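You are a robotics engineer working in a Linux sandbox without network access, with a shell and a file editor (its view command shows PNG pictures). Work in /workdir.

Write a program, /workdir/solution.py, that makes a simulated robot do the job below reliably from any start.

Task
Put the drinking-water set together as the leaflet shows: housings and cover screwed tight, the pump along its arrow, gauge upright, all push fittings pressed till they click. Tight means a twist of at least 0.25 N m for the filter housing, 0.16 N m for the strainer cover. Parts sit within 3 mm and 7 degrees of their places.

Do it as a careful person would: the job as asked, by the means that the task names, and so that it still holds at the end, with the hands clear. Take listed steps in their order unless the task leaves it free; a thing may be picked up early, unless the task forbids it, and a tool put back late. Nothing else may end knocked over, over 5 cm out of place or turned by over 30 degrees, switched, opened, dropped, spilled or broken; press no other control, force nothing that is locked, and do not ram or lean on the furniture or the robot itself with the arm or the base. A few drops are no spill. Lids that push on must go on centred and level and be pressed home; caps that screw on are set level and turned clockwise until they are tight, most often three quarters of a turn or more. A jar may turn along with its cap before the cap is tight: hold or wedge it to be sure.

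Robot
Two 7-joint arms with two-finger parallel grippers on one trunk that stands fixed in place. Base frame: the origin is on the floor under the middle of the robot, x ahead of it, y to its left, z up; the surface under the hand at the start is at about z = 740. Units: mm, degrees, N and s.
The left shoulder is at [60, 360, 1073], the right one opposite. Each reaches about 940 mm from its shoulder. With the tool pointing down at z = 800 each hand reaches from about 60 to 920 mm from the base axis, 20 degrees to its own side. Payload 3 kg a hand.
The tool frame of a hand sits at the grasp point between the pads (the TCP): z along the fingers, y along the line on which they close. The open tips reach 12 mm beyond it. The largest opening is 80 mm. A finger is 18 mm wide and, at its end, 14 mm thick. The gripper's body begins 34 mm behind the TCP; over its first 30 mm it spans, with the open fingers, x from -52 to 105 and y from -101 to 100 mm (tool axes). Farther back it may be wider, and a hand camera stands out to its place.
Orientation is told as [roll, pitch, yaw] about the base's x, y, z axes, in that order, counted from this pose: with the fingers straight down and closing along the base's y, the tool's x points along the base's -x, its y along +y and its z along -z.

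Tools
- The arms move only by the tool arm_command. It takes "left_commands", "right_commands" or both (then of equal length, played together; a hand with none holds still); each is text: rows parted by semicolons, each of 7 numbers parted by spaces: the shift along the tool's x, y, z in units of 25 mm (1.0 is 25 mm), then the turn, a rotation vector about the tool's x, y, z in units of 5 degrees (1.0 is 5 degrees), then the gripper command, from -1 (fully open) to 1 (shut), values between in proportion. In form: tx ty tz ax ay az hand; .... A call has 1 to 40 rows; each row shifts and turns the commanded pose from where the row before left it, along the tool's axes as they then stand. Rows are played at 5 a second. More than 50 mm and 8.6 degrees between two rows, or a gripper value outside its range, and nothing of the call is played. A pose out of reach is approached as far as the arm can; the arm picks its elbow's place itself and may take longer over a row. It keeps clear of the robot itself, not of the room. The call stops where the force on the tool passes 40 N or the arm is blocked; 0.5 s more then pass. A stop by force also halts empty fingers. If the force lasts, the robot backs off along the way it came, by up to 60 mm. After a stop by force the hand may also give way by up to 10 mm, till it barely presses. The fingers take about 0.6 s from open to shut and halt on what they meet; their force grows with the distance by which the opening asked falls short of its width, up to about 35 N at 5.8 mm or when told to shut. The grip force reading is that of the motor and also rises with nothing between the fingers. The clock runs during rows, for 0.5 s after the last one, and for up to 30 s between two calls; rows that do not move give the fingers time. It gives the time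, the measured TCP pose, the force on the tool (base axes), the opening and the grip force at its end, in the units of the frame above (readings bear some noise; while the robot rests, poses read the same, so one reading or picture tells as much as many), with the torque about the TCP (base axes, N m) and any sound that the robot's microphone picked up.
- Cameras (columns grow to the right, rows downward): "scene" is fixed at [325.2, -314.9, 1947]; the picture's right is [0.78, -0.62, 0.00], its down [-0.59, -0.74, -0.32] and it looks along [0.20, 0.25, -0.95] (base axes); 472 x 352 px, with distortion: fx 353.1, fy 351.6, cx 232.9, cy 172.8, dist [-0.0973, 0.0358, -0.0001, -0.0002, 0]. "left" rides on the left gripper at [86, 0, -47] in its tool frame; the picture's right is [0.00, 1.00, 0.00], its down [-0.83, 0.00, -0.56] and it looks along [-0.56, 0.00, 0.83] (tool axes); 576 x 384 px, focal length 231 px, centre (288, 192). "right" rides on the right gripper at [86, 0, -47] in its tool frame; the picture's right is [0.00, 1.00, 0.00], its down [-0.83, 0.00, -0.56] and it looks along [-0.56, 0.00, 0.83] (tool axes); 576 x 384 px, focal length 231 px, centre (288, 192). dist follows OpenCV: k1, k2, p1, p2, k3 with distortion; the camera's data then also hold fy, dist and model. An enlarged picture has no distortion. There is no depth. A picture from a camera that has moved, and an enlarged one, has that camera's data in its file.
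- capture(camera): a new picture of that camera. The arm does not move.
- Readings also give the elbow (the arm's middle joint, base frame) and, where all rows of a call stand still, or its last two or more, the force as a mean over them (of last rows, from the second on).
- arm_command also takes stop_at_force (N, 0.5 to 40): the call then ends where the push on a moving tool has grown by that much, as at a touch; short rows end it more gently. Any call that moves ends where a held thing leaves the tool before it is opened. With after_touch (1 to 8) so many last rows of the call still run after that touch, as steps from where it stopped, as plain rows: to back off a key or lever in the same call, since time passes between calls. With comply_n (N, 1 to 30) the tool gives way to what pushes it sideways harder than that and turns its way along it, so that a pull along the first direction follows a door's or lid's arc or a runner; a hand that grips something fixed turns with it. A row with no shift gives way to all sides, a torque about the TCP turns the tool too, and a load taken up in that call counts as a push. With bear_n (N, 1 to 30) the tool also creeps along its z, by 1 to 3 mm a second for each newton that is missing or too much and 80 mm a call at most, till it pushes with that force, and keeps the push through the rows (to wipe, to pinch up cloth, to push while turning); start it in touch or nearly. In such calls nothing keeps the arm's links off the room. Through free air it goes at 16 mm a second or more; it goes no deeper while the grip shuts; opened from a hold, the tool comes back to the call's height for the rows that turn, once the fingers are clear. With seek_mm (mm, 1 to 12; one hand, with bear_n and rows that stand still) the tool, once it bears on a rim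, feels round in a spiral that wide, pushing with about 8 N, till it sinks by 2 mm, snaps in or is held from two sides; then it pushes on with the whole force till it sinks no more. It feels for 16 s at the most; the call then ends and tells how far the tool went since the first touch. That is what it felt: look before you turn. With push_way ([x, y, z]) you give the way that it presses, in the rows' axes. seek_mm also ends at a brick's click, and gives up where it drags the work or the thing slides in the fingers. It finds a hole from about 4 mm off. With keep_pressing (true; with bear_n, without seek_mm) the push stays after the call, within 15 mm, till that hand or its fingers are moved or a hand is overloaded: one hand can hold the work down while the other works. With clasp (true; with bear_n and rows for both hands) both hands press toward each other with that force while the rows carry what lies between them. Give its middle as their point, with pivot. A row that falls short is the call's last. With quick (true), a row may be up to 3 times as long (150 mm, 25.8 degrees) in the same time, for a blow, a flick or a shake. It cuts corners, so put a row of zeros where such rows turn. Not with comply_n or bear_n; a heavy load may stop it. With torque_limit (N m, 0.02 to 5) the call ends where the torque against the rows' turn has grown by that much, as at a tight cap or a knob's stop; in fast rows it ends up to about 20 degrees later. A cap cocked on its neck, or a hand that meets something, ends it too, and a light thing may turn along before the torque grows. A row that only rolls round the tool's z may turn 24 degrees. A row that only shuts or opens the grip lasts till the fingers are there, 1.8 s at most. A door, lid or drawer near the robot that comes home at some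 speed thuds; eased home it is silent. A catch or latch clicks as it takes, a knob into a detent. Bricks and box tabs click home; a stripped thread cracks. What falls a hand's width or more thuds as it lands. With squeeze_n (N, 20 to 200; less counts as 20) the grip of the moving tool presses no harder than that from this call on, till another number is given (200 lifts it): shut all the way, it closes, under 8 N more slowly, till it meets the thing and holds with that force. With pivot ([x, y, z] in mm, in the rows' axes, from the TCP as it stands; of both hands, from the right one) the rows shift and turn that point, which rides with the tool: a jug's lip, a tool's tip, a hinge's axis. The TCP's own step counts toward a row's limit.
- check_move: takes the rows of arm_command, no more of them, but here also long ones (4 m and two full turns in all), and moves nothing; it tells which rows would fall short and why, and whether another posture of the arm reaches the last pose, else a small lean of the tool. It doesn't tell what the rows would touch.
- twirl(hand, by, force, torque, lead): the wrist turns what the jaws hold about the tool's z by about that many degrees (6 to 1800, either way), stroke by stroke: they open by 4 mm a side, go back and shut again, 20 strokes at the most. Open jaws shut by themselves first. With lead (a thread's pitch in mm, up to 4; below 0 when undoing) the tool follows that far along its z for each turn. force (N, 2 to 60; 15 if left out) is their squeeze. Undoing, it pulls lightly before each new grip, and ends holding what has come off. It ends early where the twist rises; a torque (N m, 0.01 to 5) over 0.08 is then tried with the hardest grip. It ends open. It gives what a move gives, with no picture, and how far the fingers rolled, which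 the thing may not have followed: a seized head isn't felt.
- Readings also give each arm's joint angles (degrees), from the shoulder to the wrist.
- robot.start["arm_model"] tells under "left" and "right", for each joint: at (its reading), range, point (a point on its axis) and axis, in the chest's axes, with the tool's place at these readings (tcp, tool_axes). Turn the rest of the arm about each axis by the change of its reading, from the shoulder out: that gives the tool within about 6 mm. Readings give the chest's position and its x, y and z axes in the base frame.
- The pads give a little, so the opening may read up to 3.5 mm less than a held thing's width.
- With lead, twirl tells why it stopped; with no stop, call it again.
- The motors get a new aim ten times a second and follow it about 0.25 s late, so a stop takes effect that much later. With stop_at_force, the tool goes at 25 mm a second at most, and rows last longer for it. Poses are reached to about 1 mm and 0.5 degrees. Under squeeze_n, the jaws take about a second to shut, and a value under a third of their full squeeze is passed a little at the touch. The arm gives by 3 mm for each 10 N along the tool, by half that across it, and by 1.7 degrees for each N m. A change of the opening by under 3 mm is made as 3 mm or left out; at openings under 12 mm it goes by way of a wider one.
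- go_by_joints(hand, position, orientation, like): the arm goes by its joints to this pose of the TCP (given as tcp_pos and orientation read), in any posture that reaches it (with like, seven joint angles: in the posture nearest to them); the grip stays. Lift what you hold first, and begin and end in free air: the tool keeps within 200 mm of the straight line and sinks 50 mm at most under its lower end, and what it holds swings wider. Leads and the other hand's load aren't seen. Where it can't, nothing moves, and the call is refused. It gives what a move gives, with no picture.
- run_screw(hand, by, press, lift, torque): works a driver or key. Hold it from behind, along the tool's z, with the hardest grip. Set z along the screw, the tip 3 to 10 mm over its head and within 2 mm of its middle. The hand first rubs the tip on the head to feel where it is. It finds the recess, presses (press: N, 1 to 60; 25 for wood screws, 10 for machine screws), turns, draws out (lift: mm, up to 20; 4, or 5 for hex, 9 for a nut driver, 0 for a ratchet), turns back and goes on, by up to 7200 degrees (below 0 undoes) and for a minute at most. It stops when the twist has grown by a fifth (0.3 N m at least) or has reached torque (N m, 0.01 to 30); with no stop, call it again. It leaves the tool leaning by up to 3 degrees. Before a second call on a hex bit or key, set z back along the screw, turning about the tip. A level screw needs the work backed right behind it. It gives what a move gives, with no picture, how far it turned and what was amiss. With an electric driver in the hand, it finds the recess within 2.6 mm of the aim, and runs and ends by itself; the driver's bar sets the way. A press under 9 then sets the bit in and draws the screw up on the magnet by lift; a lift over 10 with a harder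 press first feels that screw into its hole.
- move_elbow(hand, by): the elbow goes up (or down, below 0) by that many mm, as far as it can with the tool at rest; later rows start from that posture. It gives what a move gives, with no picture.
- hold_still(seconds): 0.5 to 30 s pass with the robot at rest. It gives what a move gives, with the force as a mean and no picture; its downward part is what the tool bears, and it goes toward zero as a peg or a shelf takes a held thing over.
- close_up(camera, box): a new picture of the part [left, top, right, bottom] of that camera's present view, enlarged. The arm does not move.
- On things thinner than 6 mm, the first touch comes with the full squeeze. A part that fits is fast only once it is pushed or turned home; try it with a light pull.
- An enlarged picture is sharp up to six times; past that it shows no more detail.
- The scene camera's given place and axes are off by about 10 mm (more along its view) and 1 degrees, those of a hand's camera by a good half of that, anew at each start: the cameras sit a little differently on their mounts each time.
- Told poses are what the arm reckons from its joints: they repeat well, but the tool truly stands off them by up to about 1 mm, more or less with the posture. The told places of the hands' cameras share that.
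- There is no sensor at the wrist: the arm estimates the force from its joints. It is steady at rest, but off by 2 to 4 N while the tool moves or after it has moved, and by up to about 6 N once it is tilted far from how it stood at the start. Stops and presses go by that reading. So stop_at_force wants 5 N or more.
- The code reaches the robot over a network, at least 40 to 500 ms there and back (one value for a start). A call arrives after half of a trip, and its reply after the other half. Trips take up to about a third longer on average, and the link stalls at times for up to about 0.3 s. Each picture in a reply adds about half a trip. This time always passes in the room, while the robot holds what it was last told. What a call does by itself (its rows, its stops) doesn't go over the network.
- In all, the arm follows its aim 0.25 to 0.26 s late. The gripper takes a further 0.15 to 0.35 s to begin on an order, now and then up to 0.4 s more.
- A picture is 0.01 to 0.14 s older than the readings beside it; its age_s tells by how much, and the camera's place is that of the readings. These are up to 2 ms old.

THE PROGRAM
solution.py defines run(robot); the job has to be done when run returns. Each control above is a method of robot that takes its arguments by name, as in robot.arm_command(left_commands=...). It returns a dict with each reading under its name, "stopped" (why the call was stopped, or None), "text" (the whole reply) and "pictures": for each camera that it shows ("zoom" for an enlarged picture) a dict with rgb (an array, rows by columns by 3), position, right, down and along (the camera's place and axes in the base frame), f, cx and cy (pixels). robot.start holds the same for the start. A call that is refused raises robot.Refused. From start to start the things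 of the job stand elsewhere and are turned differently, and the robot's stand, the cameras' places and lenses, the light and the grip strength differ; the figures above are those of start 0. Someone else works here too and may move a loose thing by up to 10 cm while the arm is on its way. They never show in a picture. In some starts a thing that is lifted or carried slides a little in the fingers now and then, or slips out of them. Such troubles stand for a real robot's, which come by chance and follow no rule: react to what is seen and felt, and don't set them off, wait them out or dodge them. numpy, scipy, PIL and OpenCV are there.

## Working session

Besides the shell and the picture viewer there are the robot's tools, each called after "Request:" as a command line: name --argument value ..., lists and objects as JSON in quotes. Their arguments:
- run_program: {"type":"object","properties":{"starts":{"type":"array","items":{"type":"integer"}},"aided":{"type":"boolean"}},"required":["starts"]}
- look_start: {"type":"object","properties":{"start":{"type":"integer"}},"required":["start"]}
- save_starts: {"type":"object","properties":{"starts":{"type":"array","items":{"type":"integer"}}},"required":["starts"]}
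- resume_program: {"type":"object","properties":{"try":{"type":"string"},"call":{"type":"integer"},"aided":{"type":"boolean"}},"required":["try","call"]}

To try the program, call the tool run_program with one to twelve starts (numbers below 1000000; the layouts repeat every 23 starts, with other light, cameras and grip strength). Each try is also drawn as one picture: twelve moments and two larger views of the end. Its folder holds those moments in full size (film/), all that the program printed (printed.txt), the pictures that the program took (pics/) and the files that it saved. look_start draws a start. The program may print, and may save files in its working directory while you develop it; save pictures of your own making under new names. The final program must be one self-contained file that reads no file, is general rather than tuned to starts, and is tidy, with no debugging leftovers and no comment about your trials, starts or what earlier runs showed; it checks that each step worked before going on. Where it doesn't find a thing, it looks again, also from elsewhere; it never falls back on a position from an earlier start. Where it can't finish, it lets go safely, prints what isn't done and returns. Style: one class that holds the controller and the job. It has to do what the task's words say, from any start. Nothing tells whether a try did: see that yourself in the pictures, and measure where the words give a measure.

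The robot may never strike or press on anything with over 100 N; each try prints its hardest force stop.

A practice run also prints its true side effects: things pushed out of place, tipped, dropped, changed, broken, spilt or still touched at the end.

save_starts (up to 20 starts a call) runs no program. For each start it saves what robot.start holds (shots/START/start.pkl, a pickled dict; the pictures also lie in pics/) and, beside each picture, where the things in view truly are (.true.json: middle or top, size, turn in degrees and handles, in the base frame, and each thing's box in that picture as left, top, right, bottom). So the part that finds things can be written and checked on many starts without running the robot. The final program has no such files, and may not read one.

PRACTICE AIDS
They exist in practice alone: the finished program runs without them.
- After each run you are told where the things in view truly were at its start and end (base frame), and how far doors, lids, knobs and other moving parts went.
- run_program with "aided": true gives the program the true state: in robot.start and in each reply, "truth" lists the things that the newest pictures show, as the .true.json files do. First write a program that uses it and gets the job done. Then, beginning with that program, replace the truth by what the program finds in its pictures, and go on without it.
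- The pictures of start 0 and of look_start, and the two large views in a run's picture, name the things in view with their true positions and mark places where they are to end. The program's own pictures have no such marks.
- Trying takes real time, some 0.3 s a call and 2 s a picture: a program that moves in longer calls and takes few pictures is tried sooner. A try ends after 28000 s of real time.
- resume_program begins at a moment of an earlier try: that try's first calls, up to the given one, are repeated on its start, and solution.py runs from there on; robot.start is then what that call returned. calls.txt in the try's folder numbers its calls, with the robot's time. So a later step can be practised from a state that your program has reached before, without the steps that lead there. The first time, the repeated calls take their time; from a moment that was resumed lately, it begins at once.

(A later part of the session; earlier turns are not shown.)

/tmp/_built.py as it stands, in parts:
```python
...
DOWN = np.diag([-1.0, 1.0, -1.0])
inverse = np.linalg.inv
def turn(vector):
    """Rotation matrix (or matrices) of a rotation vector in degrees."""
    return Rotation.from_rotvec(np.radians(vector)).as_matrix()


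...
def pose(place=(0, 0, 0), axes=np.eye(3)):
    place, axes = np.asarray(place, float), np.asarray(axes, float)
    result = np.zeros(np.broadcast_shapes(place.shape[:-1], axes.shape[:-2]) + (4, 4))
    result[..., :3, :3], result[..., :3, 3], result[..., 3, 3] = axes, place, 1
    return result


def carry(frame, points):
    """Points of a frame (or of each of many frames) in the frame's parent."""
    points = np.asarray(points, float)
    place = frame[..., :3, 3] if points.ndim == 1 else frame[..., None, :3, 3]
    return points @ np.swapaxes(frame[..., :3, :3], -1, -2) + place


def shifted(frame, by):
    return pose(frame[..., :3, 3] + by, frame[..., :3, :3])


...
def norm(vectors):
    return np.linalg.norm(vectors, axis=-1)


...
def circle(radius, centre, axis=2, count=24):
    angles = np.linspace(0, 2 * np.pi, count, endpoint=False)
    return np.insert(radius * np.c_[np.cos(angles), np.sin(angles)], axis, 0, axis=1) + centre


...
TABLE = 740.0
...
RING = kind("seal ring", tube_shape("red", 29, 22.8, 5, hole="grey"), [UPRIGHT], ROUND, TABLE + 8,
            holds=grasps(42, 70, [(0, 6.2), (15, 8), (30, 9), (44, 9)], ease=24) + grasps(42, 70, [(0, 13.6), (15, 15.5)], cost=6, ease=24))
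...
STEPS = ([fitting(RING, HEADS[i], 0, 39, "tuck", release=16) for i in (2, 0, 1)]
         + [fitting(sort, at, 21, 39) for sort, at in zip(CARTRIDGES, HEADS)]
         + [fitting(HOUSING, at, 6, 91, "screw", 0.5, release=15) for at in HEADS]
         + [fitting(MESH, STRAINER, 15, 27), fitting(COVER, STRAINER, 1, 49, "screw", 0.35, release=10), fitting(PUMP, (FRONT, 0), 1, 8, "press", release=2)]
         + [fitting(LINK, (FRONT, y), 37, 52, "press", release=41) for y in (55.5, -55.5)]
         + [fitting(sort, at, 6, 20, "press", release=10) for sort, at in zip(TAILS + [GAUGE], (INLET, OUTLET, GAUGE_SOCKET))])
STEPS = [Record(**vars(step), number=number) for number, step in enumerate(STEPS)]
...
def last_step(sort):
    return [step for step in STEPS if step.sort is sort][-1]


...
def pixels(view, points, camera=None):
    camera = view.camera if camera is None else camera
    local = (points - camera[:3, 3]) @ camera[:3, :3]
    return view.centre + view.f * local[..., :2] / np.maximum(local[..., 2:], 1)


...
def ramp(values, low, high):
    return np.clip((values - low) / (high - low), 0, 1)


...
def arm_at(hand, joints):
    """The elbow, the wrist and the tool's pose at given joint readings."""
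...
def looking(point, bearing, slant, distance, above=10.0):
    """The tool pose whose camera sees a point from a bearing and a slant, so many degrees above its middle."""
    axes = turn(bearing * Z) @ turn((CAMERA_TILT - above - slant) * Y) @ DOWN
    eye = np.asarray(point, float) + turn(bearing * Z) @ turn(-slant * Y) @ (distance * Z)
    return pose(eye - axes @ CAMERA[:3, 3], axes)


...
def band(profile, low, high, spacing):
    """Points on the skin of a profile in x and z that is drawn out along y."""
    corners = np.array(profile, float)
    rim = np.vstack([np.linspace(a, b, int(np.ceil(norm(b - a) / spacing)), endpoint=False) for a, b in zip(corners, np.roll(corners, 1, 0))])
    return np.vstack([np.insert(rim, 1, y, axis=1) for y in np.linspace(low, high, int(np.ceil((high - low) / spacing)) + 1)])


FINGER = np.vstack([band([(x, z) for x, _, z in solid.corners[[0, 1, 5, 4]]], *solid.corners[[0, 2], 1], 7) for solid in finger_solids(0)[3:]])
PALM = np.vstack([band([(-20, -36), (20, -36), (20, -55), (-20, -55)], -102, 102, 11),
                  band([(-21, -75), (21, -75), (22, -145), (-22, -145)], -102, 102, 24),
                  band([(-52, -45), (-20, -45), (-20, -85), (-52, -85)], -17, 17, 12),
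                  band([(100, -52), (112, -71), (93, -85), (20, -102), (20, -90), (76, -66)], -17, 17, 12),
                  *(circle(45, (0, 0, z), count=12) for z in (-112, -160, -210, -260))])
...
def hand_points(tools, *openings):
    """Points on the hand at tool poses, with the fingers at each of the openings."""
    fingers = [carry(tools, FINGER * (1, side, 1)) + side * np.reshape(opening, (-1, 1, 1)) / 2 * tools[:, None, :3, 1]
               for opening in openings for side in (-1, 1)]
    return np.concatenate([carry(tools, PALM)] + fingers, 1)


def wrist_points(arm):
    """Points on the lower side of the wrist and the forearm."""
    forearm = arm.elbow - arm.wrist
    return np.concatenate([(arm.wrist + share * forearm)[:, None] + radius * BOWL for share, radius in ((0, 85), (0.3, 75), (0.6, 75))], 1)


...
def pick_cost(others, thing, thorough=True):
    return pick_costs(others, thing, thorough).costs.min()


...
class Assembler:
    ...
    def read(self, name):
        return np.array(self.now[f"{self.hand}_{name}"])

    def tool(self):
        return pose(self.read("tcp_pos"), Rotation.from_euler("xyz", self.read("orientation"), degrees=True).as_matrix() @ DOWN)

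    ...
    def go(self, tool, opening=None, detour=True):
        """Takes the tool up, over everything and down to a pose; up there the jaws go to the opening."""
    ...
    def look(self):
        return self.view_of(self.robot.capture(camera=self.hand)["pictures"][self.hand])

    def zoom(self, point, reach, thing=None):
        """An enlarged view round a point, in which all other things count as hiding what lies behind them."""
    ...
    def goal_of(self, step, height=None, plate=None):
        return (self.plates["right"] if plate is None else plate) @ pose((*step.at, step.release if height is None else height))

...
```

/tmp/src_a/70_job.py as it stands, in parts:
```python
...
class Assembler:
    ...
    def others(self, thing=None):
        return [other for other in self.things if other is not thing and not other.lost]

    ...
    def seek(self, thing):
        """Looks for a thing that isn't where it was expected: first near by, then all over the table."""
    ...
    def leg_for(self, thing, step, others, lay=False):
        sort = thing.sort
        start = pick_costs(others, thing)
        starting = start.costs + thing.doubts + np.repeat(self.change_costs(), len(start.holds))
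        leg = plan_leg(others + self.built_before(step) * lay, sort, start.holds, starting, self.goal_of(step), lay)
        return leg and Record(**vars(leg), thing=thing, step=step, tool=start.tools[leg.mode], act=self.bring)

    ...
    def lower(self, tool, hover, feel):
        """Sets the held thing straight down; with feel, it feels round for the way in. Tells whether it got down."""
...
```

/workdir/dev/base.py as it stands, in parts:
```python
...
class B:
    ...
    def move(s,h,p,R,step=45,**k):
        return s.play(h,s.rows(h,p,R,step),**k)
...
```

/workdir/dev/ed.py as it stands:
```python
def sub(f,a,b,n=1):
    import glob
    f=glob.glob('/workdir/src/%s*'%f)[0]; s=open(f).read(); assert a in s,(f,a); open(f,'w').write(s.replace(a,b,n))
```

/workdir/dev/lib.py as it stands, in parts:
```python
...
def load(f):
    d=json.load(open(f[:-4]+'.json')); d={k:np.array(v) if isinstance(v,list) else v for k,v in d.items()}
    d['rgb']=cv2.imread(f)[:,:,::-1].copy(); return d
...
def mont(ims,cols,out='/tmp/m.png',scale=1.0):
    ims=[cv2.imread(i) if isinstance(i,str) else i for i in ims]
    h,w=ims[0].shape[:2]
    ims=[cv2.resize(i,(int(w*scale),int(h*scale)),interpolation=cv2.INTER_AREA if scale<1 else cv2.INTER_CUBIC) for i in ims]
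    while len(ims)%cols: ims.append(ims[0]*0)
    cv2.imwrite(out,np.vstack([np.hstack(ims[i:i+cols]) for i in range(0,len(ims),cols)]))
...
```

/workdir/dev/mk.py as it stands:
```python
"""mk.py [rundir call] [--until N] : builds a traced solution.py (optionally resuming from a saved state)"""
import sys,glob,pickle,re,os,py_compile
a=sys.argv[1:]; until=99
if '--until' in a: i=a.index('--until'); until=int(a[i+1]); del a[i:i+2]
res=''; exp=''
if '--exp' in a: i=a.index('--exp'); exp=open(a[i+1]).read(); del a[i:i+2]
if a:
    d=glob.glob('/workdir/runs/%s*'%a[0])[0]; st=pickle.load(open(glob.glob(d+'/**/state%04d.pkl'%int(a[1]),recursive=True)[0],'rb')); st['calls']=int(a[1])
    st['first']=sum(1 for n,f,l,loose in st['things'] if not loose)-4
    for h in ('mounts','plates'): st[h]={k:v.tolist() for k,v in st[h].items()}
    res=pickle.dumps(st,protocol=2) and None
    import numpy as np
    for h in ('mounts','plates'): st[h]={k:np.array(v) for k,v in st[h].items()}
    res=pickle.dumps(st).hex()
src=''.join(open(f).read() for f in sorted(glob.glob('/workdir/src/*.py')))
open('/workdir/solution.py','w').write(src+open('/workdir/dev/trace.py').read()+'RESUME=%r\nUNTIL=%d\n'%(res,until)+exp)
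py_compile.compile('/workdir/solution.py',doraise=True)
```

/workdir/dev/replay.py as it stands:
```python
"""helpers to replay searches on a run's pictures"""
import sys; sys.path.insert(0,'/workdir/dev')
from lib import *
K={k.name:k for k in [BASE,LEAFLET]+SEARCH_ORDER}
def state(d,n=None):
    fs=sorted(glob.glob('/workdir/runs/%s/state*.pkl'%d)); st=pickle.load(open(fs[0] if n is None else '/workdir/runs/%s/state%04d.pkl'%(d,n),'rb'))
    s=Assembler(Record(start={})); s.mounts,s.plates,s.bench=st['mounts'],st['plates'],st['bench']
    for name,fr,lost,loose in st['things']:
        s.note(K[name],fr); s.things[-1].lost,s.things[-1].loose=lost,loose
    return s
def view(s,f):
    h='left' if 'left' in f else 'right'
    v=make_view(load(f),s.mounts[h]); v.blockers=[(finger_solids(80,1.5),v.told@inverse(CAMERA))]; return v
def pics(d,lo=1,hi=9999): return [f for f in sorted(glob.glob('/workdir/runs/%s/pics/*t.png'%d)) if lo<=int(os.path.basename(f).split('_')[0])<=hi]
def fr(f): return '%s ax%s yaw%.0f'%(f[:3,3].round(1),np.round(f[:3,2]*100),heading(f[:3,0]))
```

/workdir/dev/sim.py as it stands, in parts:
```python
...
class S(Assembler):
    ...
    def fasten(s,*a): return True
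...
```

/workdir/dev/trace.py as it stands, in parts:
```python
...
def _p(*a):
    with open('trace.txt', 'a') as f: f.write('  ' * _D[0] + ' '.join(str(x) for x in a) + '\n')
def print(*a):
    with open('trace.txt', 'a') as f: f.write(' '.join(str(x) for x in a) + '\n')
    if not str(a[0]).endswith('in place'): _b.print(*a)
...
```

```bash
cd /workdir; cat > /tmp/exp1.py <<'E'
def experiment(s):
    s.floor=TABLE+130
    P=np.array([500.,90,930])
    s.hand='left'; s.go(pose(P,turn(-60*Z)@DOWN),40.)
    s.hand='right'; s.go(looking(P+150*Z,90,78,330,above=0))
    out=[]
    for yaw in range(-135,180,45):
        s.hand='left'
        T=pose(P,turn(yaw*Z)@DOWN)
        try: s.go(T)
        except Exception as e: print(yaw,e); continue
        L=s.tool(); q=s.read('joint angles')
        s.hand='right'
        v=s.look()
        z=s.zoom(P+150*Z,190)
        out.append((L,q,z.camera,z.f,z.centre,z.rgb.astype('u1')))
    _pickle.dump(out,open('hand.pkl','wb'))
E
python3 dev/mk.py 046_start3 32 --exp /tmp/exp1.py
```

```text
(no output)
```

Request:
resume_program --try "046_start3" --call 32

```text
start 3: the program ran to its end; ended at 80 s after 26 calls; force stops 0; side effects: none; picture: runs/047_start3/film.png
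truly, at the start (base frame, mm): seal ring middle [504.0, 277.0, 750.0], turned -94.0 degrees; white cartridge middle [783.0, 74.0, 775.0], turned 47.0 degrees; seal ring middle [593.0, 270.0, 750.0], turned -94.0 degrees; black cartridge middle [885.0, 61.0, 775.0], turned -104.0 degrees; seal ring middle [683.0, 264.0, 750.0], turned -94.0 degrees; orange cartridge middle [588.0, 370.0, 775.0], turned -143.0 degrees; strainer mesh middle [832.0, -19.0, 757.0], turned -96.0 degrees; filter housing middle [727.0, -426.0, 768.0], turned -162.0 degrees; filter housing middle [931.0, -503.0, 768.0], turned -98.0 degrees; filter housing middle [526.0, 164.0, 768.0], turned -157.0 degrees; strainer cover middle [504.0, 24.0, 760.0], turned -138.0 degrees; water pump middle [442.0, -488.0, 765.0], turned 123.0 degrees; link pipe middle [472.0, -266.0, 748.0], turned -47.0 degrees; blue hose tail middle [802.0, -218.0, 749.0], turned 119.0 degrees; link pipe middle [806.0, -310.0, 748.0], turned 92.0 degrees; green hose tail middle [376.0, -380.0, 749.0], turned 124.0 degrees
truly, at the end (base frame, mm): seal ring middle [504.0, 277.0, 750.0], turned -94.0 degrees; white cartridge middle [783.0, 74.0, 775.0], turned 47.0 degrees; seal ring middle [593.0, 270.0, 750.0], turned -94.0 degrees; black cartridge middle [885.0, 61.0, 775.0], turned -104.0 degrees; seal ring middle [683.0, 264.0, 750.0], turned -94.0 degrees; orange cartridge middle [588.0, 370.0, 775.0], turned -143.0 degrees; strainer mesh middle [832.0, -19.0, 757.0], turned -96.0 degrees; filter housing middle [727.0, -426.0, 768.0], turned -162.0 degrees; filter housing middle [931.0, -503.0, 768.0], turned -98.0 degrees; filter housing middle [526.0, 164.0, 768.0], turned -157.0 degrees; strainer cover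 middle [504.0, 24.0, 760.0], turned -138.0 degrees; water pump middle [442.0, -488.0, 765.0], turned 123.0 degrees; link pipe middle [472.0, -266.0, 748.0], turned -47.0 degrees; blue hose tail middle [802.0, -218.0, 749.0], turned 119.0 degrees; link pipe middle [806.0, -310.0, 748.0], turned 92.0 degrees; green hose tail middle [376.0, -380.0, 749.0], turned 124.0 degrees
cpu 1 calls 58
```

```bash
cd /workdir; cat > /tmp/t2.py <<'E'
exec(open('/workdir/dev/replay.py').read())
D=pickle.load(open('runs/047_start3/hand.pkl','rb'))
ims=[]
for L,q,cam,f,c,rgb in D:
    v=Record(camera=cam,f=f,centre=c)
    im=cv2.resize(rgb[:,:,::-1],None,fx=1.5,fy=1.5,interpolation=cv2.INTER_CUBIC)
    a=arm_at('left',q[None])
    for P,col in ((hand_points(L[None],40)[0],(0,255,255)),(wrist_points(a)[0],(255,0,255))):
        for p in pixels(v,P): cv2.circle(im,tuple(((p+.5)*1.5).astype(int).tolist()),1,col,-1)
    print(q, carry(inverse(L),cam[:3,3]))
    cv2.putText(im,'eye at tool %s'%carry(inverse(L),cam[:3,3]).round(),(10,20),0,.6,(0,0,255),2)
    ims.append(im[:,130:740])
mont(ims,4,scale=0.85)
E
python3 /tmp/t2.py
```

```text
[  10.3    7.    21.2  133.4   -4.1   40.  -100.7] [-227.21  236.94 -216.39]
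[ 13.4   6.8  18.1 133.4  -3.5  40.1 -55.7] [-327.97    3.96 -216.88]
[ 16.4   6.7  15.1 133.4  -2.9  40.1 -11.3] [-235.25 -229.28 -216.71]
[ 13.4   6.8  18.2 133.4  -3.6  40.1  34.2] [  -5.95 -328.25 -216.76]
[ 16.6   6.8  14.9 133.3  -3.1  40.3  78.7] [ 228.08 -235.67 -217.52]
[ 95.9  15.2 -64.2 132.8  20.3  42.5 107.2] [ 328.66   -4.55 -217.39]
[  15.1    6.8   16.4  133.4   -2.8   40.2 -191.4] [ 235.11  230.46 -216.01]
```

View /tmp/m.png

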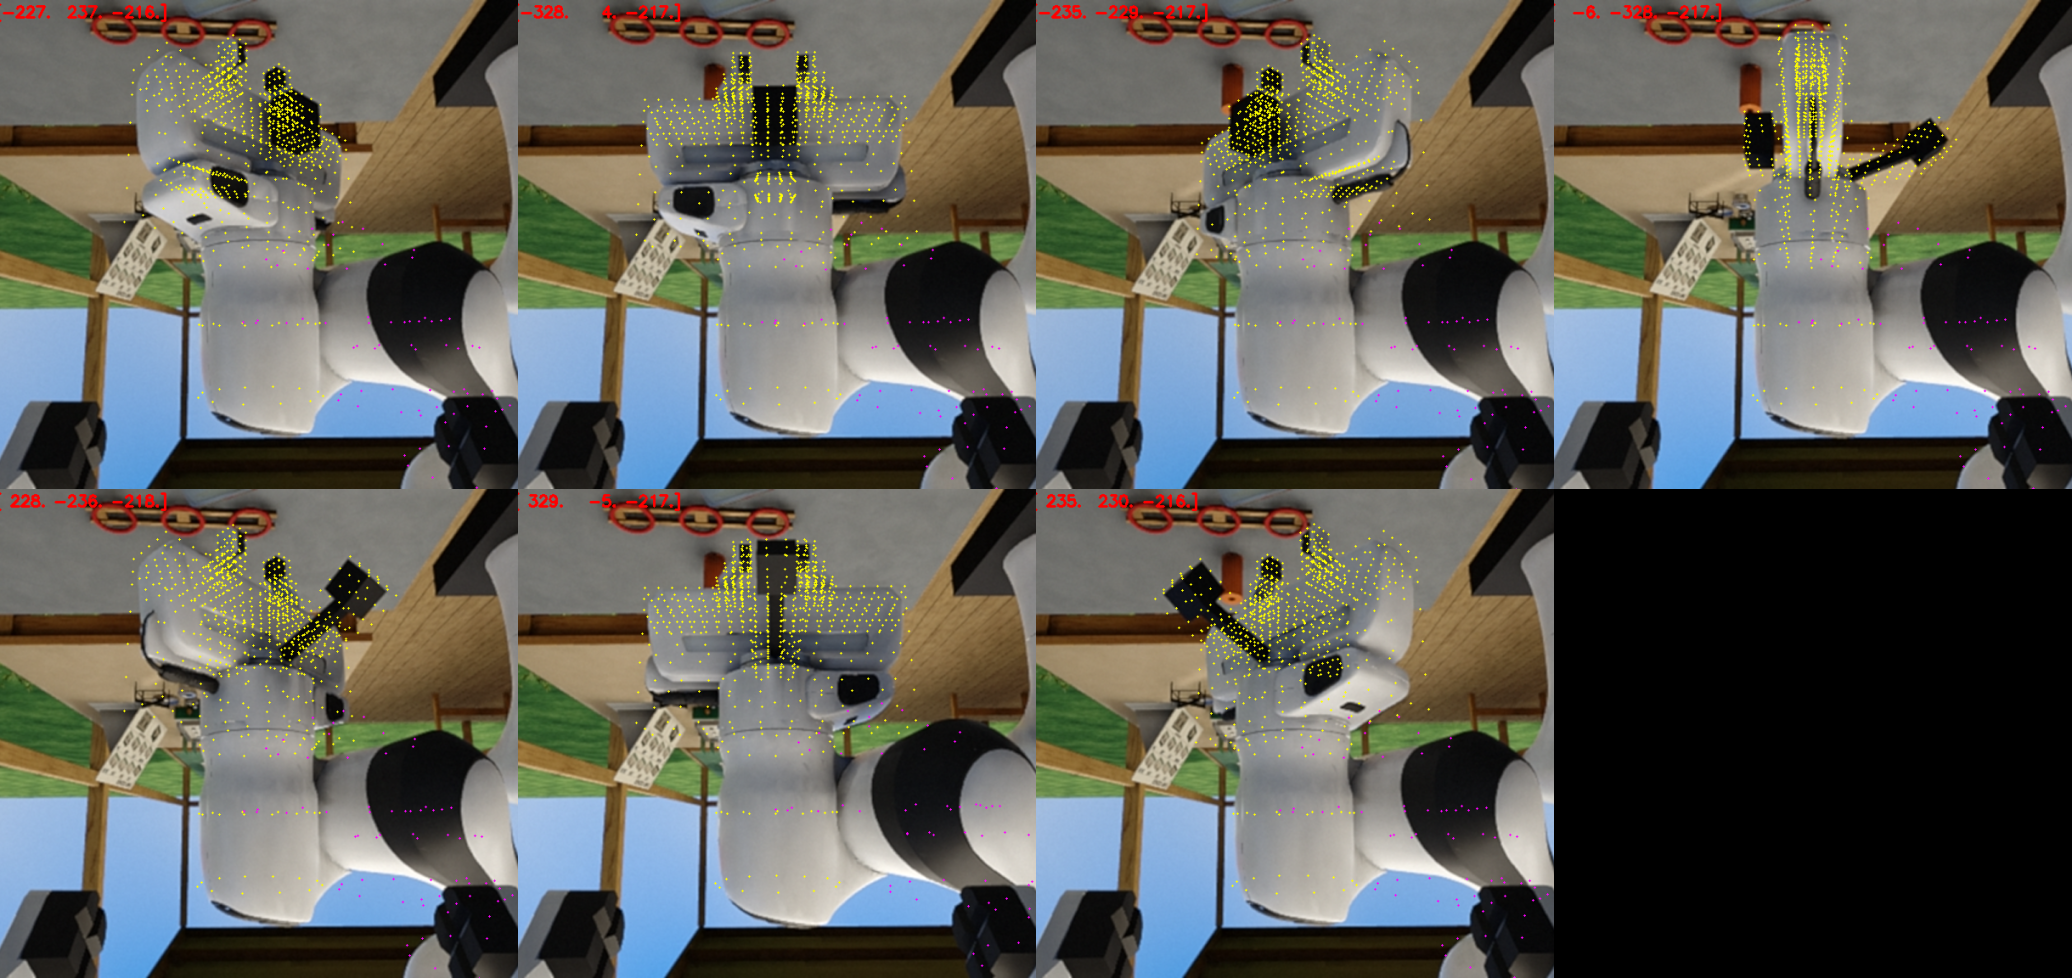

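```bash
cd /workdir; grep -n "" runs/046_start19/trace.txt | sed -n '55,140p' | cut -c1-230
```

```text
55:    < lower True off [ 0.3 -0.1 -1.6] F [-0.5 -1.3  2. ]
56:  < bring True
57:    > tuck t=141 c=63 
58:      fit pic20  score 0.73 n147 [-0.2 -1.6 -0.3  0.1 -0.3 -0. ]
59:    < tuck True
60:  < fasten True [-0.5  0.5  0.6]
61:< mount True
62:seal ring: in place
63:> mount t=141 c=64 1 seal ring
64:  > bring t=141 c=64 seal ring left 30h>30h mode 5 cost 4.2 last True from [754.4 175.4 747.3] ax[  0.   0. 100.] yaw8 to [ 711.5 -161.7  778.9] ax[  0.  -0. 100.] yaw-15
65:      fit pic21  score 0.91 n193 [ 0.7  0.9 -0.5  0.   0.  -0. ]
66:      . arm_command {'squeeze_n': 200} c=76 t=158.8 tcp [754.4 176.4 755.3] F [ 0.1 -1.   0.2] w 34.6 heard None rolled None STOP the held thing left the tool; the commanded pose
67:    < take True [755.1 176.3 746.8] ax[  0.   0. 100.] yaw8 w 34.6
68:    fit pic22  score 0.69 n163 [-0.1 -0.4  0.4 -0.  -0.   0.3]
69:    fit pic22  score 0.69 n163 [-0.2 -0.4  0.5 -0.1 -0.4  0.5]
70:    fit pic22 plate score 0.62 n272 [ 0.5  0.   0.8 -0.  -0.  -0. ]
71:      . arm_command {'stop_at_force': 7} c=85 t=171.9 tcp [ 712.  -163.7  787.8] F [-1.   0.  -3.2] w 56.6 heard None rolled None STOP the force on the tool changed by as much as was 
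72:    < lower True off [ 1.2 -0.2 -0.2] F [-1.   0.  -3.2]
73:  < bring True
74:    > tuck t=175 c=88 
75:      fit pic23  score 0.88 n113 [ 0.5  0.  -0.9  0.1  0.4 -0. ]
76:    < tuck True
77:  < fasten True [0.5 0.  0.8]
78:< mount True
79:seal ring: in place
80:> mount t=175 c=89 2 seal ring
81:  > bring t=175 c=89 seal ring right 15h>15h mode 24 cost 9.6 last True from [665.  181.4 746.7] ax[  0.   0. 100.] yaw-10 to [ 711.4 -249.7  778.9] ax[  0.  -0. 100.] yaw-120
82:      fit pic24  score 0.86 n200 [-0.1  1.1  0.7  0.1  0.1 -0.1]
83:      . arm_command {'squeeze_n': 200} c=103 t=197.7 tcp [664.7 182.3 762.7] F [-1.4 -0.1  0.8] w 34.4 heard None rolled None STOP None
84:    < take True [664.9 182.5 747.3] ax[  0.   0. 100.] yaw-10 w 34.4
85:    fit pic25  score 0.67 n185 [ 4.9  0.3  0.2 -0.   0.5  0.1]
86:    fit pic25  score 0.70 n187 [ 5.6  0.3 -0.4 -0.2  1.2  0.2]
87:    > replan_held t=205 c=108 grip off [-5.   0.3 -1.1] [ 0.  -0.5 -0.1]
88:    < replan_held True
89:    fit pic26  score 0.68 n187 [ 0.7  0.3 -0.3 -0.   0.5  0. ]
90:    fit pic26  score 0.68 n187 [ 0.9  0.3 -0.4 -0.1  0.8  0. ]
91:    fit pic26 plate score 0.72 n188 [-0.6  0.6  0.4 -0.  -0.   0. ]
92:      . arm_command {'stop_at_force': 7} c=116 t=214.6 tcp [ 714.9 -243.8  800.1] F [ 0.7 -1.2  0. ] w 36.5 heard None rolled None STOP the force on the tool changed by as much as was 
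93:      . arm_command {'stop_at_force': 7} c=117 t=216.2 tcp [ 715.1 -244.1  796.6] F [-1.  -0.7  2.4] w 36.5 heard None rolled None STOP the force on the tool changed by as much as was 
94:    < lower False off [0.9 0.5 3.5] F [-1.  -0.7  2.4]
95:    fit pic27  score 0.24 n197 [ 1.  -0.4  0.6  0.1 -0.1 -0. ]
96:    fit pic27  score 0.32 n195 [ 8.2  0.6  2.7 -0.2 -3.6  0.3]
97:    > replan_held t=220 c=122 grip off [-9.3  0.8 -0.4] [ 0.3  3.  -0.3]
98:    < replan_held True
99:    fit pic28  score 0.22 n196 [ 1.  -0.2 -0.6  0.   0.  -0.2]
100:    fit pic28  score 0.31 n198 [ 6.2 -0.  -8.1 -0.1  1.4  0.3]
101:    > replan_held t=224 c=126 grip off [-3.7 -0.  -9.5] [ 0.1 -1.4 -0.3]
102:    < replan_held True
103:    fit pic29  score 0.25 n199 [ 1.7 -0.1  0.2  0.   0.3  0. ]
104:    fit pic29  score 0.31 n189 [ 5.3 -0.1 -0.7  0.2 -7.4 -0.6]
105:the seal ring has slipped out
106:  fit pic30  score 0.27 n199 [ 1.9 -0.  -0.4 -0.   0.1 -0.1]
107:  fit pic30  score 0.29 n187 [  6.4  -0.4  -2.    0.1 -10.8  -0.1]
108:  > seek t=229 c=132 seal ring
109:looking for the seal ring
110:    > look_round t=229 c=132 [ 711.3 -249.4  740. ]
111:    match seal ring None
112:    match seal ring None
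113:    match seal ring None
114:    match seal ring None
115:    match seal ring None
116:    match seal ring None
117:  < seek True [ 711.3 -249.4  809.6] ax[  1.  -0. 100.] yaw-105
118:  > seek t=283 c=169 seal ring
119:looking for the seal ring
120:    > look_round t=283 c=169 [ 711.3 -249.4  740. ]
121:    match seal ring None
122:    match seal ring None
123:    match seal ring None
124:    match seal ring None
125:    match seal ring None
126:    match seal ring None
127:  < seek True [ 711.3 -249.4  809.6] ax[  1.  -0. 100.] yaw-105
128:stopped: the seal ring can't be brought to its place
129:not done: seal ring, white cartridge, black cartridge, orange cartridge, filter housing, filter housing, filter housing, strainer mesh, strainer cover, pump, link pipe, link pipe, blue hose tail, green hose tail, gauge
130:cpu 59 calls 207
```

```bash
cd /workdir; grep -n "" runs/046_start14/trace.txt | sed -n '425,480p' | cut -c1-230
```

```text
425:      fit pic77 plate score 0.65 n69 [ 0.2 -0.3 -0.3  0.  -0.  -0. ]
426:      . arm_command {'stop_at_force': 6} c=779 t=1346.9 tcp [ 711.7 -202.5  830.4] F [-1.6 -0.3  1.2] w 0.0 heard None rolled None STOP the force on the tool changed by as much as was 
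427:      . arm_command {'bear_n': 16, 'push_way': [-0.0, -0.003490651415223732, 0.9999939076577904]} c=780 t=1349.0 tcp [ 712.4 -201.9  830.2] F [-4.1 -1.3 16. ] w 0.0 heard None rolled None STOP None
428:      . arm_command {'bear_n': 24, 'push_way': [8.673617379884035e-19, -0.008726535498373936, 0.9999619230641714]} c=781 t=1351.2 tcp [ 712.1 -202.   829.2] F [-9.8 -3.  24.3] w 0.0 heard snap rolled None STOP None
429:    < press True
430:  < fasten True [ 0.3 -0.7  3.1]
431:< mount True
432:green hose tail: in place
433:> mount t=1352 c=782 16 gauge
434:  > bring t=1352 c=782 gauge right 0>0 mode 145 cost 0.3 last True from [ 626.5 -550.1  741.5] ax[ -0.   0. 100.] yaw44 to [ 624.  -189.9  774.1] ax[  0.   0. 100.] yaw-0
435:      fit pic78  score 0.76 n324 [-1.4  0.5  0.8 -0.1 -0.  -5.8]
436:      fit pic78  score 0.77 n325 [ 0.  -0.1  0.1 -0.1 -0.  -1.2]
437:      . arm_command {} c=788 t=1362.8 tcp [ 624.9 -549.6  810.8] F [-3.   0.1  0.8] w 57.6 heard thud rolled None STOP None
438:      . arm_command {'squeeze_n': 200} c=793 t=1369.0 tcp [ 625.3 -549.8  775.7] F [-1.2  0.9  0.1] w 0.0 heard None rolled None STOP None
439:    < take False [ 625.2 -549.7  742.5] ax[ -0.   0. 100.] yaw38 w 58.4
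440:  < bring False
441:  > bring t=1372 c=795 gauge right 0>0 mode 147 cost 0.3 last True from [ 625.2 -549.7  742.5] ax[ -0.   0. 100.] yaw38 to [ 624.  -189.9  774.1] ax[  0.   0. 100.] yaw-0
442:      fit pic79  score 0.08 n326 [ 0.3  3.2  0.  -0.  -0.  -0.4]
443:      fit pic79  score 0.07 n325 [ 0.1  0.4 -0.  -0.   0.  -1.1]
444:      > seek t=1374 c=798 gauge
445:looking for the gauge
446:        > look_round t=1374 c=798 [ 625.2 -549.7  740. ]
447:        match gauge 0.66 0.38 True [ 579.6 -556.8  760.2] ax[-98.  22.  -1.] yaw-12
448:      < seek False [ 579.6 -556.8  760.2] ax[-98.  22.  -1.] yaw-12
449:    < take False [ 579.6 -556.8  760.2] ax[-98.  22.  -1.] yaw-12 w 80.0
450:  < bring False
451:  > bring t=1382 c=804 gauge right 40h>50l mode 233 cost 7.8 last True from [ 579.6 -556.8  760.2] ax[-98.  22.  -1.] yaw-12 to [ 624.  -189.9  774.1] ax[  0.   0. 100.] yaw-0
452:      fit pic82  score 0.39 n292 [ 0.4 -1.2 -0.1 -0.  -0.1  0.4]
453:      fit pic82  score 0.39 n292 [ 0.  -0.  -0.1 -0.  -0.1 -0. ]
454:      . arm_command {'squeeze_n': 200} c=816 t=1406.8 tcp [ 545.8 -550.3  759.7] F [-0.5  1.  -1.1] w 36.8 heard None rolled None STOP None
455:    < take True [ 580.  -557.9  760.1] ax[-98.  21.  -1.] yaw-12 w 36.8
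456:    REFUSED go_by_joints it found no way there; nothing moved
457:    fit pic83  score 0.43 n252 [-0.6  0.6  0.2 -0.   0.4  0. ]
458:    fit pic83  score 0.47 n280 [ 4.5  1.1 -3.7 -0.3  1.1  0.4]
459:    fit pic83 plate score 0.59 n173 [-0.7  0.5  1.2  0.   0.  -0. ]
460:    < lower True off [ 0.7 -0.1 -2.3] F [ 1.4 -0.3  0. ]
461:  < bring True
462:    fit pic84  score 0.68 n294 [ 0.2 -0.  -0.5  0.   0.1 -0.9]
463:    fit pic84  score 0.78 n295 [ 0.   0.  -0.   0.   0.   0.3]
464:  < fasten None [-0.5  0.5  3.6]
465:  > bring t=1434 c=829 gauge right 0>0 mode 158 cost 2.3 last True from [ 623.6 -189.4  773.7] ax[  1.   0. 100.] yaw105 to [ 624.  -189.9  774.1] ax[  0.   0. 100.] yaw-0
466:      fit pic85  score 0.84 n325 [ 0.2  0.3 -0.1 -0.1 -0.2 -0.5]
467:      fit pic85  score 0.84 n325 [ 0.  -0.   0.  -0.1 -0.1 -3. ]
468:      . arm_command {'squeeze_n': 200} c=843 t=1452.0 tcp [ 624.3 -189.4  806.8] F [-1.9  0.3  0.2] w 36.8 heard None rolled None STOP None
469:    < take True [ 623.9 -189.2  773.7] ax[  0.   0. 100.] yaw104 w 36.8
470:    fit pic86  score 0.70 n262 [-0.3  0.7 -0.3  0.1 -0.1 -0.1]
471:    fit pic86  score 0.70 n264 [-0.3  0.6 -0.3  0.2 -0.  -0.2]
472:    fit pic86 plate score 0.59 n153 [ 1.4  0.3  0.2  0.  -0.  -0. ]
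473:    < lower True off [ 0.4 -0.1 -0.4] F [-2.8 -0.1  5.3]
474:  < bring True
475:    fit pic87  score 0.85 n325 [-0.1  0.2  0.4  0.1  0.2  0. ]
476:    fit pic87  score 0.84 n325 [-0.1  0.   0.1 -0.   0.1 -1.4]
477:    > press t=1468 c=856 
478:      fit pic88 plate score 0.48 n562 [-0.2  0.3  1.1  0.   0.   0. ]
479:      . arm_command {'stop_at_force': 6} c=864 t=1479.2 tcp [ 623.8 -189.5  823.6] F [-1.3 -0.2  2.7] w 0.0 heard None rolled None STOP the force on the tool changed by as much as was 
480:      . arm_command {'bear_n': 16, 'push_way': [0.0052359638314195805, -0.005235892058122897, 0.9999725846827563]} c=865 t=1481.4 tcp [ 624.3 -189.5  823.3] F [-4.2 -1.8 15.8] w 0.0 heard None rolled None STOP None
```

```bash
cd /workdir; grep -n -E "left the tool|slipped|replan_held t|thud|sits badly|can't" runs/0{35,39,41,46}_*/{trace,printed}.txt 2>/dev/null | cut -c1-260
```

```text
runs/035_start12/printed.txt:63:the seal ring has slipped out
runs/035_start12/printed.txt:77:    > replan_held t=150 c=92 grip off [-2.1  0.3  5.3] [ 0.4 -1.3  0.2]
runs/035_start12/printed.txt:121:    . arm_command {} c=168 tcp [593.6 206.5 889.8] F [-0.2  0.3 -1.6] w 23.9 heard None rolled None STOP the held thing left the tool; the commanded pose
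runs/035_start2/printed.txt:305:    . arm_command {} c=596 tcp [ 842.3 -372.9  936.8] F [-0.5 -2.1 -2.3] w 0.0 heard thud rolled None STOP the held thing left the tool; the commanded pose
runs/035_start5/printed.txt:75:the seal ring has slipped out
runs/035_start5/printed.txt:89:the seal ring has slipped out
runs/035_start7/printed.txt:66:    > replan_held t=118 c=66 grip off [ 0.3 -0.3  8.3] [-0.2  0.3 -0.1]
runs/035_start7/printed.txt:279:    > replan_held t=1132 c=563 grip off [ 0.8 -0.3  4.8] [-1.4  4.1  2.6]
runs/035_start7/printed.txt:334:    > replan_held t=1278 c=665 grip off [-10.3   0.3  -2. ] [  0.  -11.5  -0.7]
runs/039_start1/printed.txt:77:      . arm_command {'squeeze_n': 200} c=92 t=160.9 tcp [650.8 337.4 755.3] F [0.3 1.1 0.4] w 35.0 heard None rolled None STOP the held thing left the tool; the commanded pose
runs/039_start1/printed.txt:122:    > replan_held t=283 c=168 grip off [ 2.  -0.2 12.1] [0.3 2.7 0.1]
runs/039_start1/printed.txt:194:          . go_by_joints {} c=311 t=578.0 tcp [ 871.6 -407.4 1021.4] F [-0.7 -0.3  0.7] w 78.3 heard thud rolled None STOP None
runs/039_start1/printed.txt:327:    > replan_held t=1358 c=678 grip off [-0.5 -0.3  6.6] [ 2.5 -0.  -1.8]
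runs/039_start4/printed.txt:81:    > replan_held t=226 c=122 grip off [ 0.1 -0.6  4.5] [-0.3 -8.4 -0.6]
runs/039_start4/printed.txt:294:    > replan_held t=1136 c=598 grip off [ 0.7  1.3 -2.9] [ 0.8 -0.2  0.1]
runs/039_start4/printed.txt:335:    > replan_held t=1250 c=654 grip off [ 2.7 -0.7 -3. ] [-0.2 -1.7  0. ]
runs/039_start4/printed.txt:420:    > replan_held t=1516 c=801 grip off [ 1.1 -0.3 -0.4] [ 1.3 -0.2 -0.1]
runs/039_start4/printed.txt:457:    > replan_held t=1622 c=851 grip off [-0.7 -0.8 -0.6] [0.2 0.6 0.1]
runs/039_start4/printed.txt:461:    > replan_held t=1630 c=855 grip off [ 0.3  0.4 -9.7] [ 0.  -0.8  0.2]
runs/039_start4/printed.txt:516:    > replan_held t=1789 c=931 grip off [-0.6 -0.4 -4.7] [-0.1  0.3 -0.1]
runs/039_start4/printed.txt:547:    > replan_held t=1872 c=973 grip off [ 1.5 -0.9 -5.4] [-0.1 -1.3  0. ]
runs/039_start4/printed.txt:558:    > replan_held t=1903 c=983 grip off [-1.3 -0.2 -0.5] [ 0.2  0.7 -0.1]
runs/039_start4/printed.txt:562:    > replan_held t=1912 c=987 grip off [ 2.5  0.4 -4.4] [-0.3 -0.4  0.1]
runs/039_start4/printed.txt:584:    > replan_held t=1971 c=1024 grip off [-0.7  0.8 -5.2] [0.2 0.3 0.2]
runs/039_start4/printed.txt:604:    > replan_held t=2031 c=1044 grip off [-0.6  0.  -0.2] [ 0.1 -0.3  0.1]
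runs/039_start6/printed.txt:52:  > replan_held t=92 c=48 grip off [ 0.6 -0.4  7.7] [-1.1 -0.  -1. ]
runs/039_start8/printed.txt:224:    > replan_held t=554 c=336 grip off [-2.1  0.2 -3. ] [ 0.2 -2.8 -0.2]
runs/039_start8/printed.txt:260:    > replan_held t=652 c=391 grip off [ 0.2  0.  -0.6] [-0.8  2.2 -0. ]
runs/039_start8/printed.txt:264:    > replan_held t=659 c=395 grip off [-2.8  0.1 -0.8] [0.9 7.8 0.1]
runs/039_start8/printed.txt:282:    > replan_held t=695 c=421 grip off [ 6.1  0.5 -2.2] [-0.1 -0.1 -0.2]
runs/039_start8/printed.txt:309:    > replan_held t=760 c=454 grip off [-0.8 -0.8 -2.6] [ 0.2  1.4 -0. ]
runs/039_start8/printed.txt:370:    > replan_held t=911 c=547 grip off [2.6 0.3 0.8] [ 0.1 -0.8 -0. ]
runs/039_start8/printed.txt:400:    > replan_held t=990 c=597 grip off [ 0.1 -0.3 -5.1] [-0.9  0.5 -1. ]
runs/039_start8/printed.txt:411:    > replan_held t=1018 c=607 grip off [-0.8  0.1 -0.2] [ 0.3 -0.1  0.4]
runs/039_start8/printed.txt:492:    > replan_held t=1219 c=741 grip off [ 0.5  0.1 -6.4] [0.1 3.  0. ]
runs/039_start8/printed.txt:505:    > replan_held t=1249 c=755 grip off [-2.2 -0.2 -5.1] [ 0.4 -0.9  0.4]
runs/039_start8/printed.txt:516:    > replan_held t=1276 c=765 grip off [ 0.1  0.2 -0.6] [-0.2 -1.  -0.2]
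runs/039_start8/printed.txt:538:    > replan_held t=1330 c=801 grip off [ -0.1  -0.6 -10.4] [-0.5  0.5 -0.4]
runs/039_start8/printed.txt:558:    > replan_held t=1384 c=821 grip off [-0.3  0.3 -0.4] [0.6 1.2 0.5]
runs/039_start9/printed.txt:145:    . arm_command {} c=281 t=426.8 tcp [447.6 420.1 928.4] F [ 1.6 -0.2  0. ] w 29.1 heard thud rolled None STOP the held thing left the tool; the commanded pose
runs/039_start9/printed.txt:146:the arm was stopped: stopped in row 5 (left hand): the held thing left the tool; the commanded pose is now the measured one
runs/039_start9/printed.txt:379:    . go_by_joints {} c=771 t=1313.9 tcp [489.9 -56.5 835.7] F [ 0.8  0.3 -1.1] w 19.6 heard None rolled None STOP the held thing left the tool; the commanded pose
runs/039_start9/printed.txt:380:the arm was stopped: stopped (right hand): the held thing left the tool; the commanded pose is now the measured one
runs/041_start10/trace.txt:190:        . go_by_joints {} c=292 t=546.0 tcp [ 515.2 -167.3 1057.6] F [-1.   1.1 -0.4] w 78.5 heard thud rolled None STOP None
runs/041_start10/trace.txt:215:        . go_by_joints {} c=363 t=670.1 tcp [ 529.2 -529.9 1086.1] F [-1.4  0.  -0.9] w 78.5 heard thud rolled None STOP None
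runs/041_start10/trace.txt:345:    > replan_held t=1387 c=696 grip off [-1.2 -1.1 -1.4] [ 3.8  6.2 -3.7]
runs/041_start3/trace.txt:91:stopped: the seal ring can't be brought to its place
runs/041_start4/trace.txt:384:stopped: the green hose tail can't be brought to its place
runs/041_start3/printed.txt:1:stopped: the seal ring can't be brought to its place
runs/041_start4/printed.txt:1:stopped: the green hose tail can't be brought to its place
runs/046_start14/trace.txt:437:      . arm_command {} c=788 t=1362.8 tcp [ 624.9 -549.6  810.8] F [-3.   0.1  0.8] w 57.6 heard thud rolled None STOP None
runs/046_start15/trace.txt:415:    > replan_held t=1322 c=697 grip off [-0.1  0.2  2.2] [ 0.5 15.2  0.6]
runs/046_start15/trace.txt:416:the link pipe sits badly in the fingers
runs/046_start19/trace.txt:66:      . arm_command {'squeeze_n': 200} c=76 t=158.8 tcp [754.4 176.4 755.3] F [ 0.1 -1.   0.2] w 34.6 heard None rolled None STOP the held thing left the tool; the commanded pose
runs/046_start19/trace.txt:87:    > replan_held t=205 c=108 grip off [-5.   0.3 -1.1] [ 0.  -0.5 -0.1]
runs/046_start19/trace.txt:97:    > replan_held t=220 c=122 grip off [-9.3  0.8 -0.4] [ 0.3  3.  -0.3]
runs/046_start19/trace.txt:101:    > replan_held t=224 c=126 grip off [-3.7 -0.  -9.5] [ 0.1 -1.4 -0.3]
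runs/046_start19/trace.txt:105:the seal ring has slipped out
runs/046_start19/trace.txt:128:stopped: the seal ring can't be brought to its place
runs/046_start3/trace.txt:352:stopped: the strainer mesh can't be brought to its place
runs/046_start15/printed.txt:2:the link pipe sits badly in the fingers
runs/046_start19/printed.txt:1:the seal ring has slipped out
runs/046_start19/printed.txt:4:stopped: the seal ring can't be brought to its place
runs/046_start3/printed.txt:1:stopped: the strainer mesh can't be brought to its place
```

```bash
cd /workdir; cat dev/ed.py; cat dev/sim.py; grep -n "doubts" src/*.py | cut -c1-160
```

```text
def sub(f,a,b,n=1):
    import glob
    f=glob.glob('/workdir/src/%s*'%f)[0]; s=open(f).read(); assert a in s,(f,a); open(f,'w').write(s.replace(a,b,n))
import sys; sys.path.insert(0,'/workdir/dev')
from lib import *
K={k.name:k for k in [BASE,LEAFLET]+SEARCH_ORDER}
def desc(t): return '%d%s%s'%(round(angle_between(t[:3,2],-Z)),'' if abs(t[2,0])<.05 else 'h' if t[2,0]>0 else 'l','r' if abs(t[2,1])>.1 else '')
def nm(s): return s.name[:2]+s.name.split()[-1][:2]
class S(Assembler):
    out=''
    def bring(s,l):
        sk=angle_between((l.tool@inverse(l.hold.frame))[:3,2],l.thing.frame[:3,2]); s.out+=' skew%.0f'%sk if sk>2 else ''; s.hand=l.hand; l.thing.frame=l.target
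        if l.cost>4.5 or not l.last: s.out+=' %s:%s%s>%s(%.0f)%s'%(nm(l.thing.sort),l.hand[0].upper(),desc(l.tool),desc(l.target@l.hold.frame),l.cost,'.'*int(l.last))
        return l.last
    def shove(s,p):
        s.out+=' PUSH %s %s%s o%d %s(%.0f)'%(nm(p.thing.sort),p.hand[0].upper(),desc(p.tool),p.opening,(p.target-p.thing.frame)[:2,3].round(),p.cost); p.thing.frame=p.target
    def fasten(s,*a): return True
    def seek(s,t): raise RuntimeError("lost")
for n in sys.argv[1:]:
    t0=time.time(); s=S(Record(start={})); F=pickle.load(open('/workdir/dev/found/%s.pkl'%n,'rb'))
    for name,f in F: s.note(K[name],f)
    s.plates={h:dict(F)['base plate'] for h in SIDES}; s.floor=TABLE; s.clear_the_back(); s.out+=' ||'
    for st in STEPS:
        try: s.mount(st)
        except RuntimeError:
            th=[x for x in s.things if x.sort is st.sort and x.loose][0]; s.out+=' FAIL %s%s'%(nm(th.sort),th.frame is not None and th.frame[:2,3].round()); th.loose=False; th.frame=s.goal_of(st,st.seat)
    print(n,'%.0fs'%(time.time()-t0),s.out,flush=True)
src/70_job.py:230:                                  doubts=np.zeros(2 * len(sort.holds) + 2)))
src/70_job.py:271:        starting = start.costs + thing.doubts + np.repeat(self.change_costs(), len(start.holds))
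src/70_job.py:351:        thing.doubts[leg.mode] += 3
src/70_job.py:405:                thing.doubts[leg.mode] += 6
src/70_job.py:513:            move.thing.doubts[move.mode] += 4
```

```bash
cd /workdir
python3 - <<'E'
import sys; sys.path.insert(0,'dev')
from ed import sub
sub('60','''def band(profile, low, high, spacing):
    """Points on the skin of a profile in x and z that is drawn out along y."""''','''def band(profile, low, high, spacing, axis=1):
    """Points on the skin of a profile that is drawn out along a main axis."""''')
sub('60','''np.insert(rim, 1, y, axis=1) for y in np''','''np.insert(rim, axis, at, axis=1) for at in np''')
sub('60','''PALM = np.vstack([band([(-20, -36), (20, -36), (20, -55), (-20, -55)], -102, 102, 11),
                  band([(-21, -75), (21, -75), (22, -145), (-22, -145)], -102, 102, 24),''','''PALM = np.vstack([band([(-20, -34), (20, -34), (20, -55), (-20, -55)], -102, 102, 11),
                  band([(-22, -70), (22, -70), (25, -118), (-25, -118)], -102, 102, 17),
                  band([(46, 12), (23, 104), (-23, 104), (-46, 12), (-43, -20), (-24, -41), (0, -47), (24, -41), (43, -20)], -160, -104, 14, axis=2),''')
sub('60','''*(circle(45, (0, 0, z), count=12) for z in (-112, -160, -210, -260))])''','''*(circle(49, (0, 0, z), count=12) for z in (-180, -205, -230, -260, -290))])''')
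sub('60','''def hold_costs(maps, sort, holds, frames, steepest, letting_go=False):''','''def misgivings(tools, failed):
    """What speaks against tool poses that are like some that have failed."""
    probes = [(0, 50, 0), (0, -50, 0), (0, 0, -100)]
    return sum(4 * ramp(norm(carry(tools, probes) - carry(tool, probes)).max(-1), 30, 8) for tool in failed)


def hold_costs(maps, sort, holds, frames, steepest, letting_go=False, failed=()):''')
sub('60','''extras / 2 + 6 * slopes[usable]''','''extras / 2 + 6 * slopes[usable] + misgivings(tools[usable], failed)''')
sub('60','''+ 6 * np.abs(tools[:, 2, 1])
        marks''','''+ 6 * np.abs(tools[:, 2, 1])
        flaws += misgivings(tools, thing.failed)
        marks''')
sub('60','''thing.frame[None], 0.55)''','''thing.frame[None], 0.55, failed=thing.failed)''')
sub('60','''Record(sort=sort, frame=shifted(thing.frame, distance * way))''','''Record(sort=sort, frame=shifted(thing.frame, distance * way), failed=[])''')
sub('70','''lead=0.0,
                                  doubts''','''lead=0.0,
                                  failed=[], doubts''')
sub('70','''        thing.doubts[leg.mode] += 3
''','''        thing.failed.append(tool)
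''')
sub('70','''np.clip(room - 1, 2, 8)''','''np.clip(room - 2, 2, 8)''')
sub('70','''            if self.lower(target @ self.held.grip, hover, misses) or not leg.last:''','''            if self.lower(target @ self.held.grip, hover, misses, 11 if thing.sort is RING else 3) or not leg.last:''')
sub('70','''    def lower(self, tool, hover, feel):
        """Sets the held thing straight down; with feel, it feels round for the way in. Tells whether it got down."""''','''    def lower(self, tool, hover, feel=False, leeway=3):
        """Sets the held thing straight down; with feel, it feels round for the way in. Tells whether it got within the leeway."""''')
sub('70','''            if self.tool()[2, 3] < tool[2, 3] + 3:
                return True
        return False

    def let_go''','''            if self.tool()[2, 3] < tool[2, 3] + leeway:
                return True
        return False

    def let_go''')
sub('70','self.lower(tool, 20, False)','self.lower(tool, 20)')
sub('70','''        """Makes a move; after a mishap the hand is emptied and lifted."""''','''        """Makes a move and tells whether the thing is now at its place; one that fell over that place and isn't found is taken to be."""''')
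sub('70','''        self.seek(move.thing)
        return False

    def set_down''','''        self.seek(move.thing)
        if move.last and move.thing.lost and norm((move.thing.frame - move.target)[:2, 3]) < 20:
            move.thing.frame = move.target
            return True
        return False

    def set_down''')
E
sed -i 's/+ 3:\n                    break/XX/' src/70_job.py; grep -n "20) + 3" src/70_job.py
cat > /tmp/t3.py <<'E'
exec(open('/workdir/dev/replay.py').read())
print(len(PALM),len(FINGER))
s=state('046_start3',477); s.hand='left'
for th in s.things:
  if th.loose:
    oth=s.others(th)
    leg=s.leg_for(th,last_step(th.sort),oth)
    print(th.sort.name, leg and (leg.cost, leg.tool[:3,2], leg.tool[:3,1]))
E
python3 /tmp/t3.py
```

```text
539:                if thing.lost or pick_cost(fixed + self.built_before(step), thing) < min(pick_cost(fixed, thing), 20) + 3:
766 124
pump (np.float64(2.1996897528729855), array([-0.22, -0.14, -0.97]), array([-0.54,  0.84,  0.  ]))
link pipe (np.float64(4.6649798845921175), array([ 0.49,  0.46, -0.74]), array([ 0.68, -0.73, -0.  ]))
link pipe (np.float64(8.509243187734572), array([-0.,  0., -1.]), array([-0.05,  1.  ,  0.  ]))
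blue hose tail (np.float64(13.752418612679406), array([-0.01, -0.03, -1.  ]), array([ 0.32, -0.95,  0.02]))
green hose tail (np.float64(2.838505538510125), array([-0.64, -0.42, -0.64]), array([-0.55,  0.83,  0.  ]))
gauge (np.float64(0.98141102271533), array([-0., -0., -1.]), array([-0.37,  0.93, -0.  ]))
strainer mesh None
strainer cover (np.float64(4.157119972235835), array([-0.44, -0.36, -0.82]), array([ 0.64, -0.77, -0.  ]))
```

```bash
cd /workdir; python3 - <<'E'
import sys; sys.path.insert(0,'dev')
from ed import sub
sub('70','min(pick_cost(fixed, thing), 20) + 3:','min(pick_cost(fixed, thing), 20) + 1.5:')
E
ls dev/found | head -30 | tr '\n' ' '; (python3 dev/sim.py 1 2 3 4 5 6 7 8 9 10 11 12 13 14 15 16 17 18 19 20 21 22 > /tmp/sim_b.txt 2>&1 &) ; sleep 1; cat > /tmp/exp1.py <<'E'
def experiment(s):
    s.hand='right'; s.openings['right']=35.5
    th=[t for t in s.things if t.sort is RING and t.loose][0]; st=STEPS[2]
    _p(s.tool()[:3,3], s.read('grip_width'))
    th.frame=s.goal_of(st); s.held=Record(thing=th)
    s.let_go(66.)
    print(s.fasten(th,st))
E
python3 dev/mk.py 046_start19 89 --exp /tmp/exp1.py
```

```text
1.pkl 10.pkl 100.pkl 101.pkl 102.pkl 103.pkl 104.pkl 105.pkl 106.pkl 107.pkl 108.pkl 109.pkl 11.pkl 110.pkl 111.pkl 112.pkl 113.pkl 114.pkl 115.pkl 116.pkl 117.pkl 118.pkl 119.pkl 12.pkl 120.pkl 121.pkl 122.pkl 123.pkl 124.pkl 125.pkl 
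```

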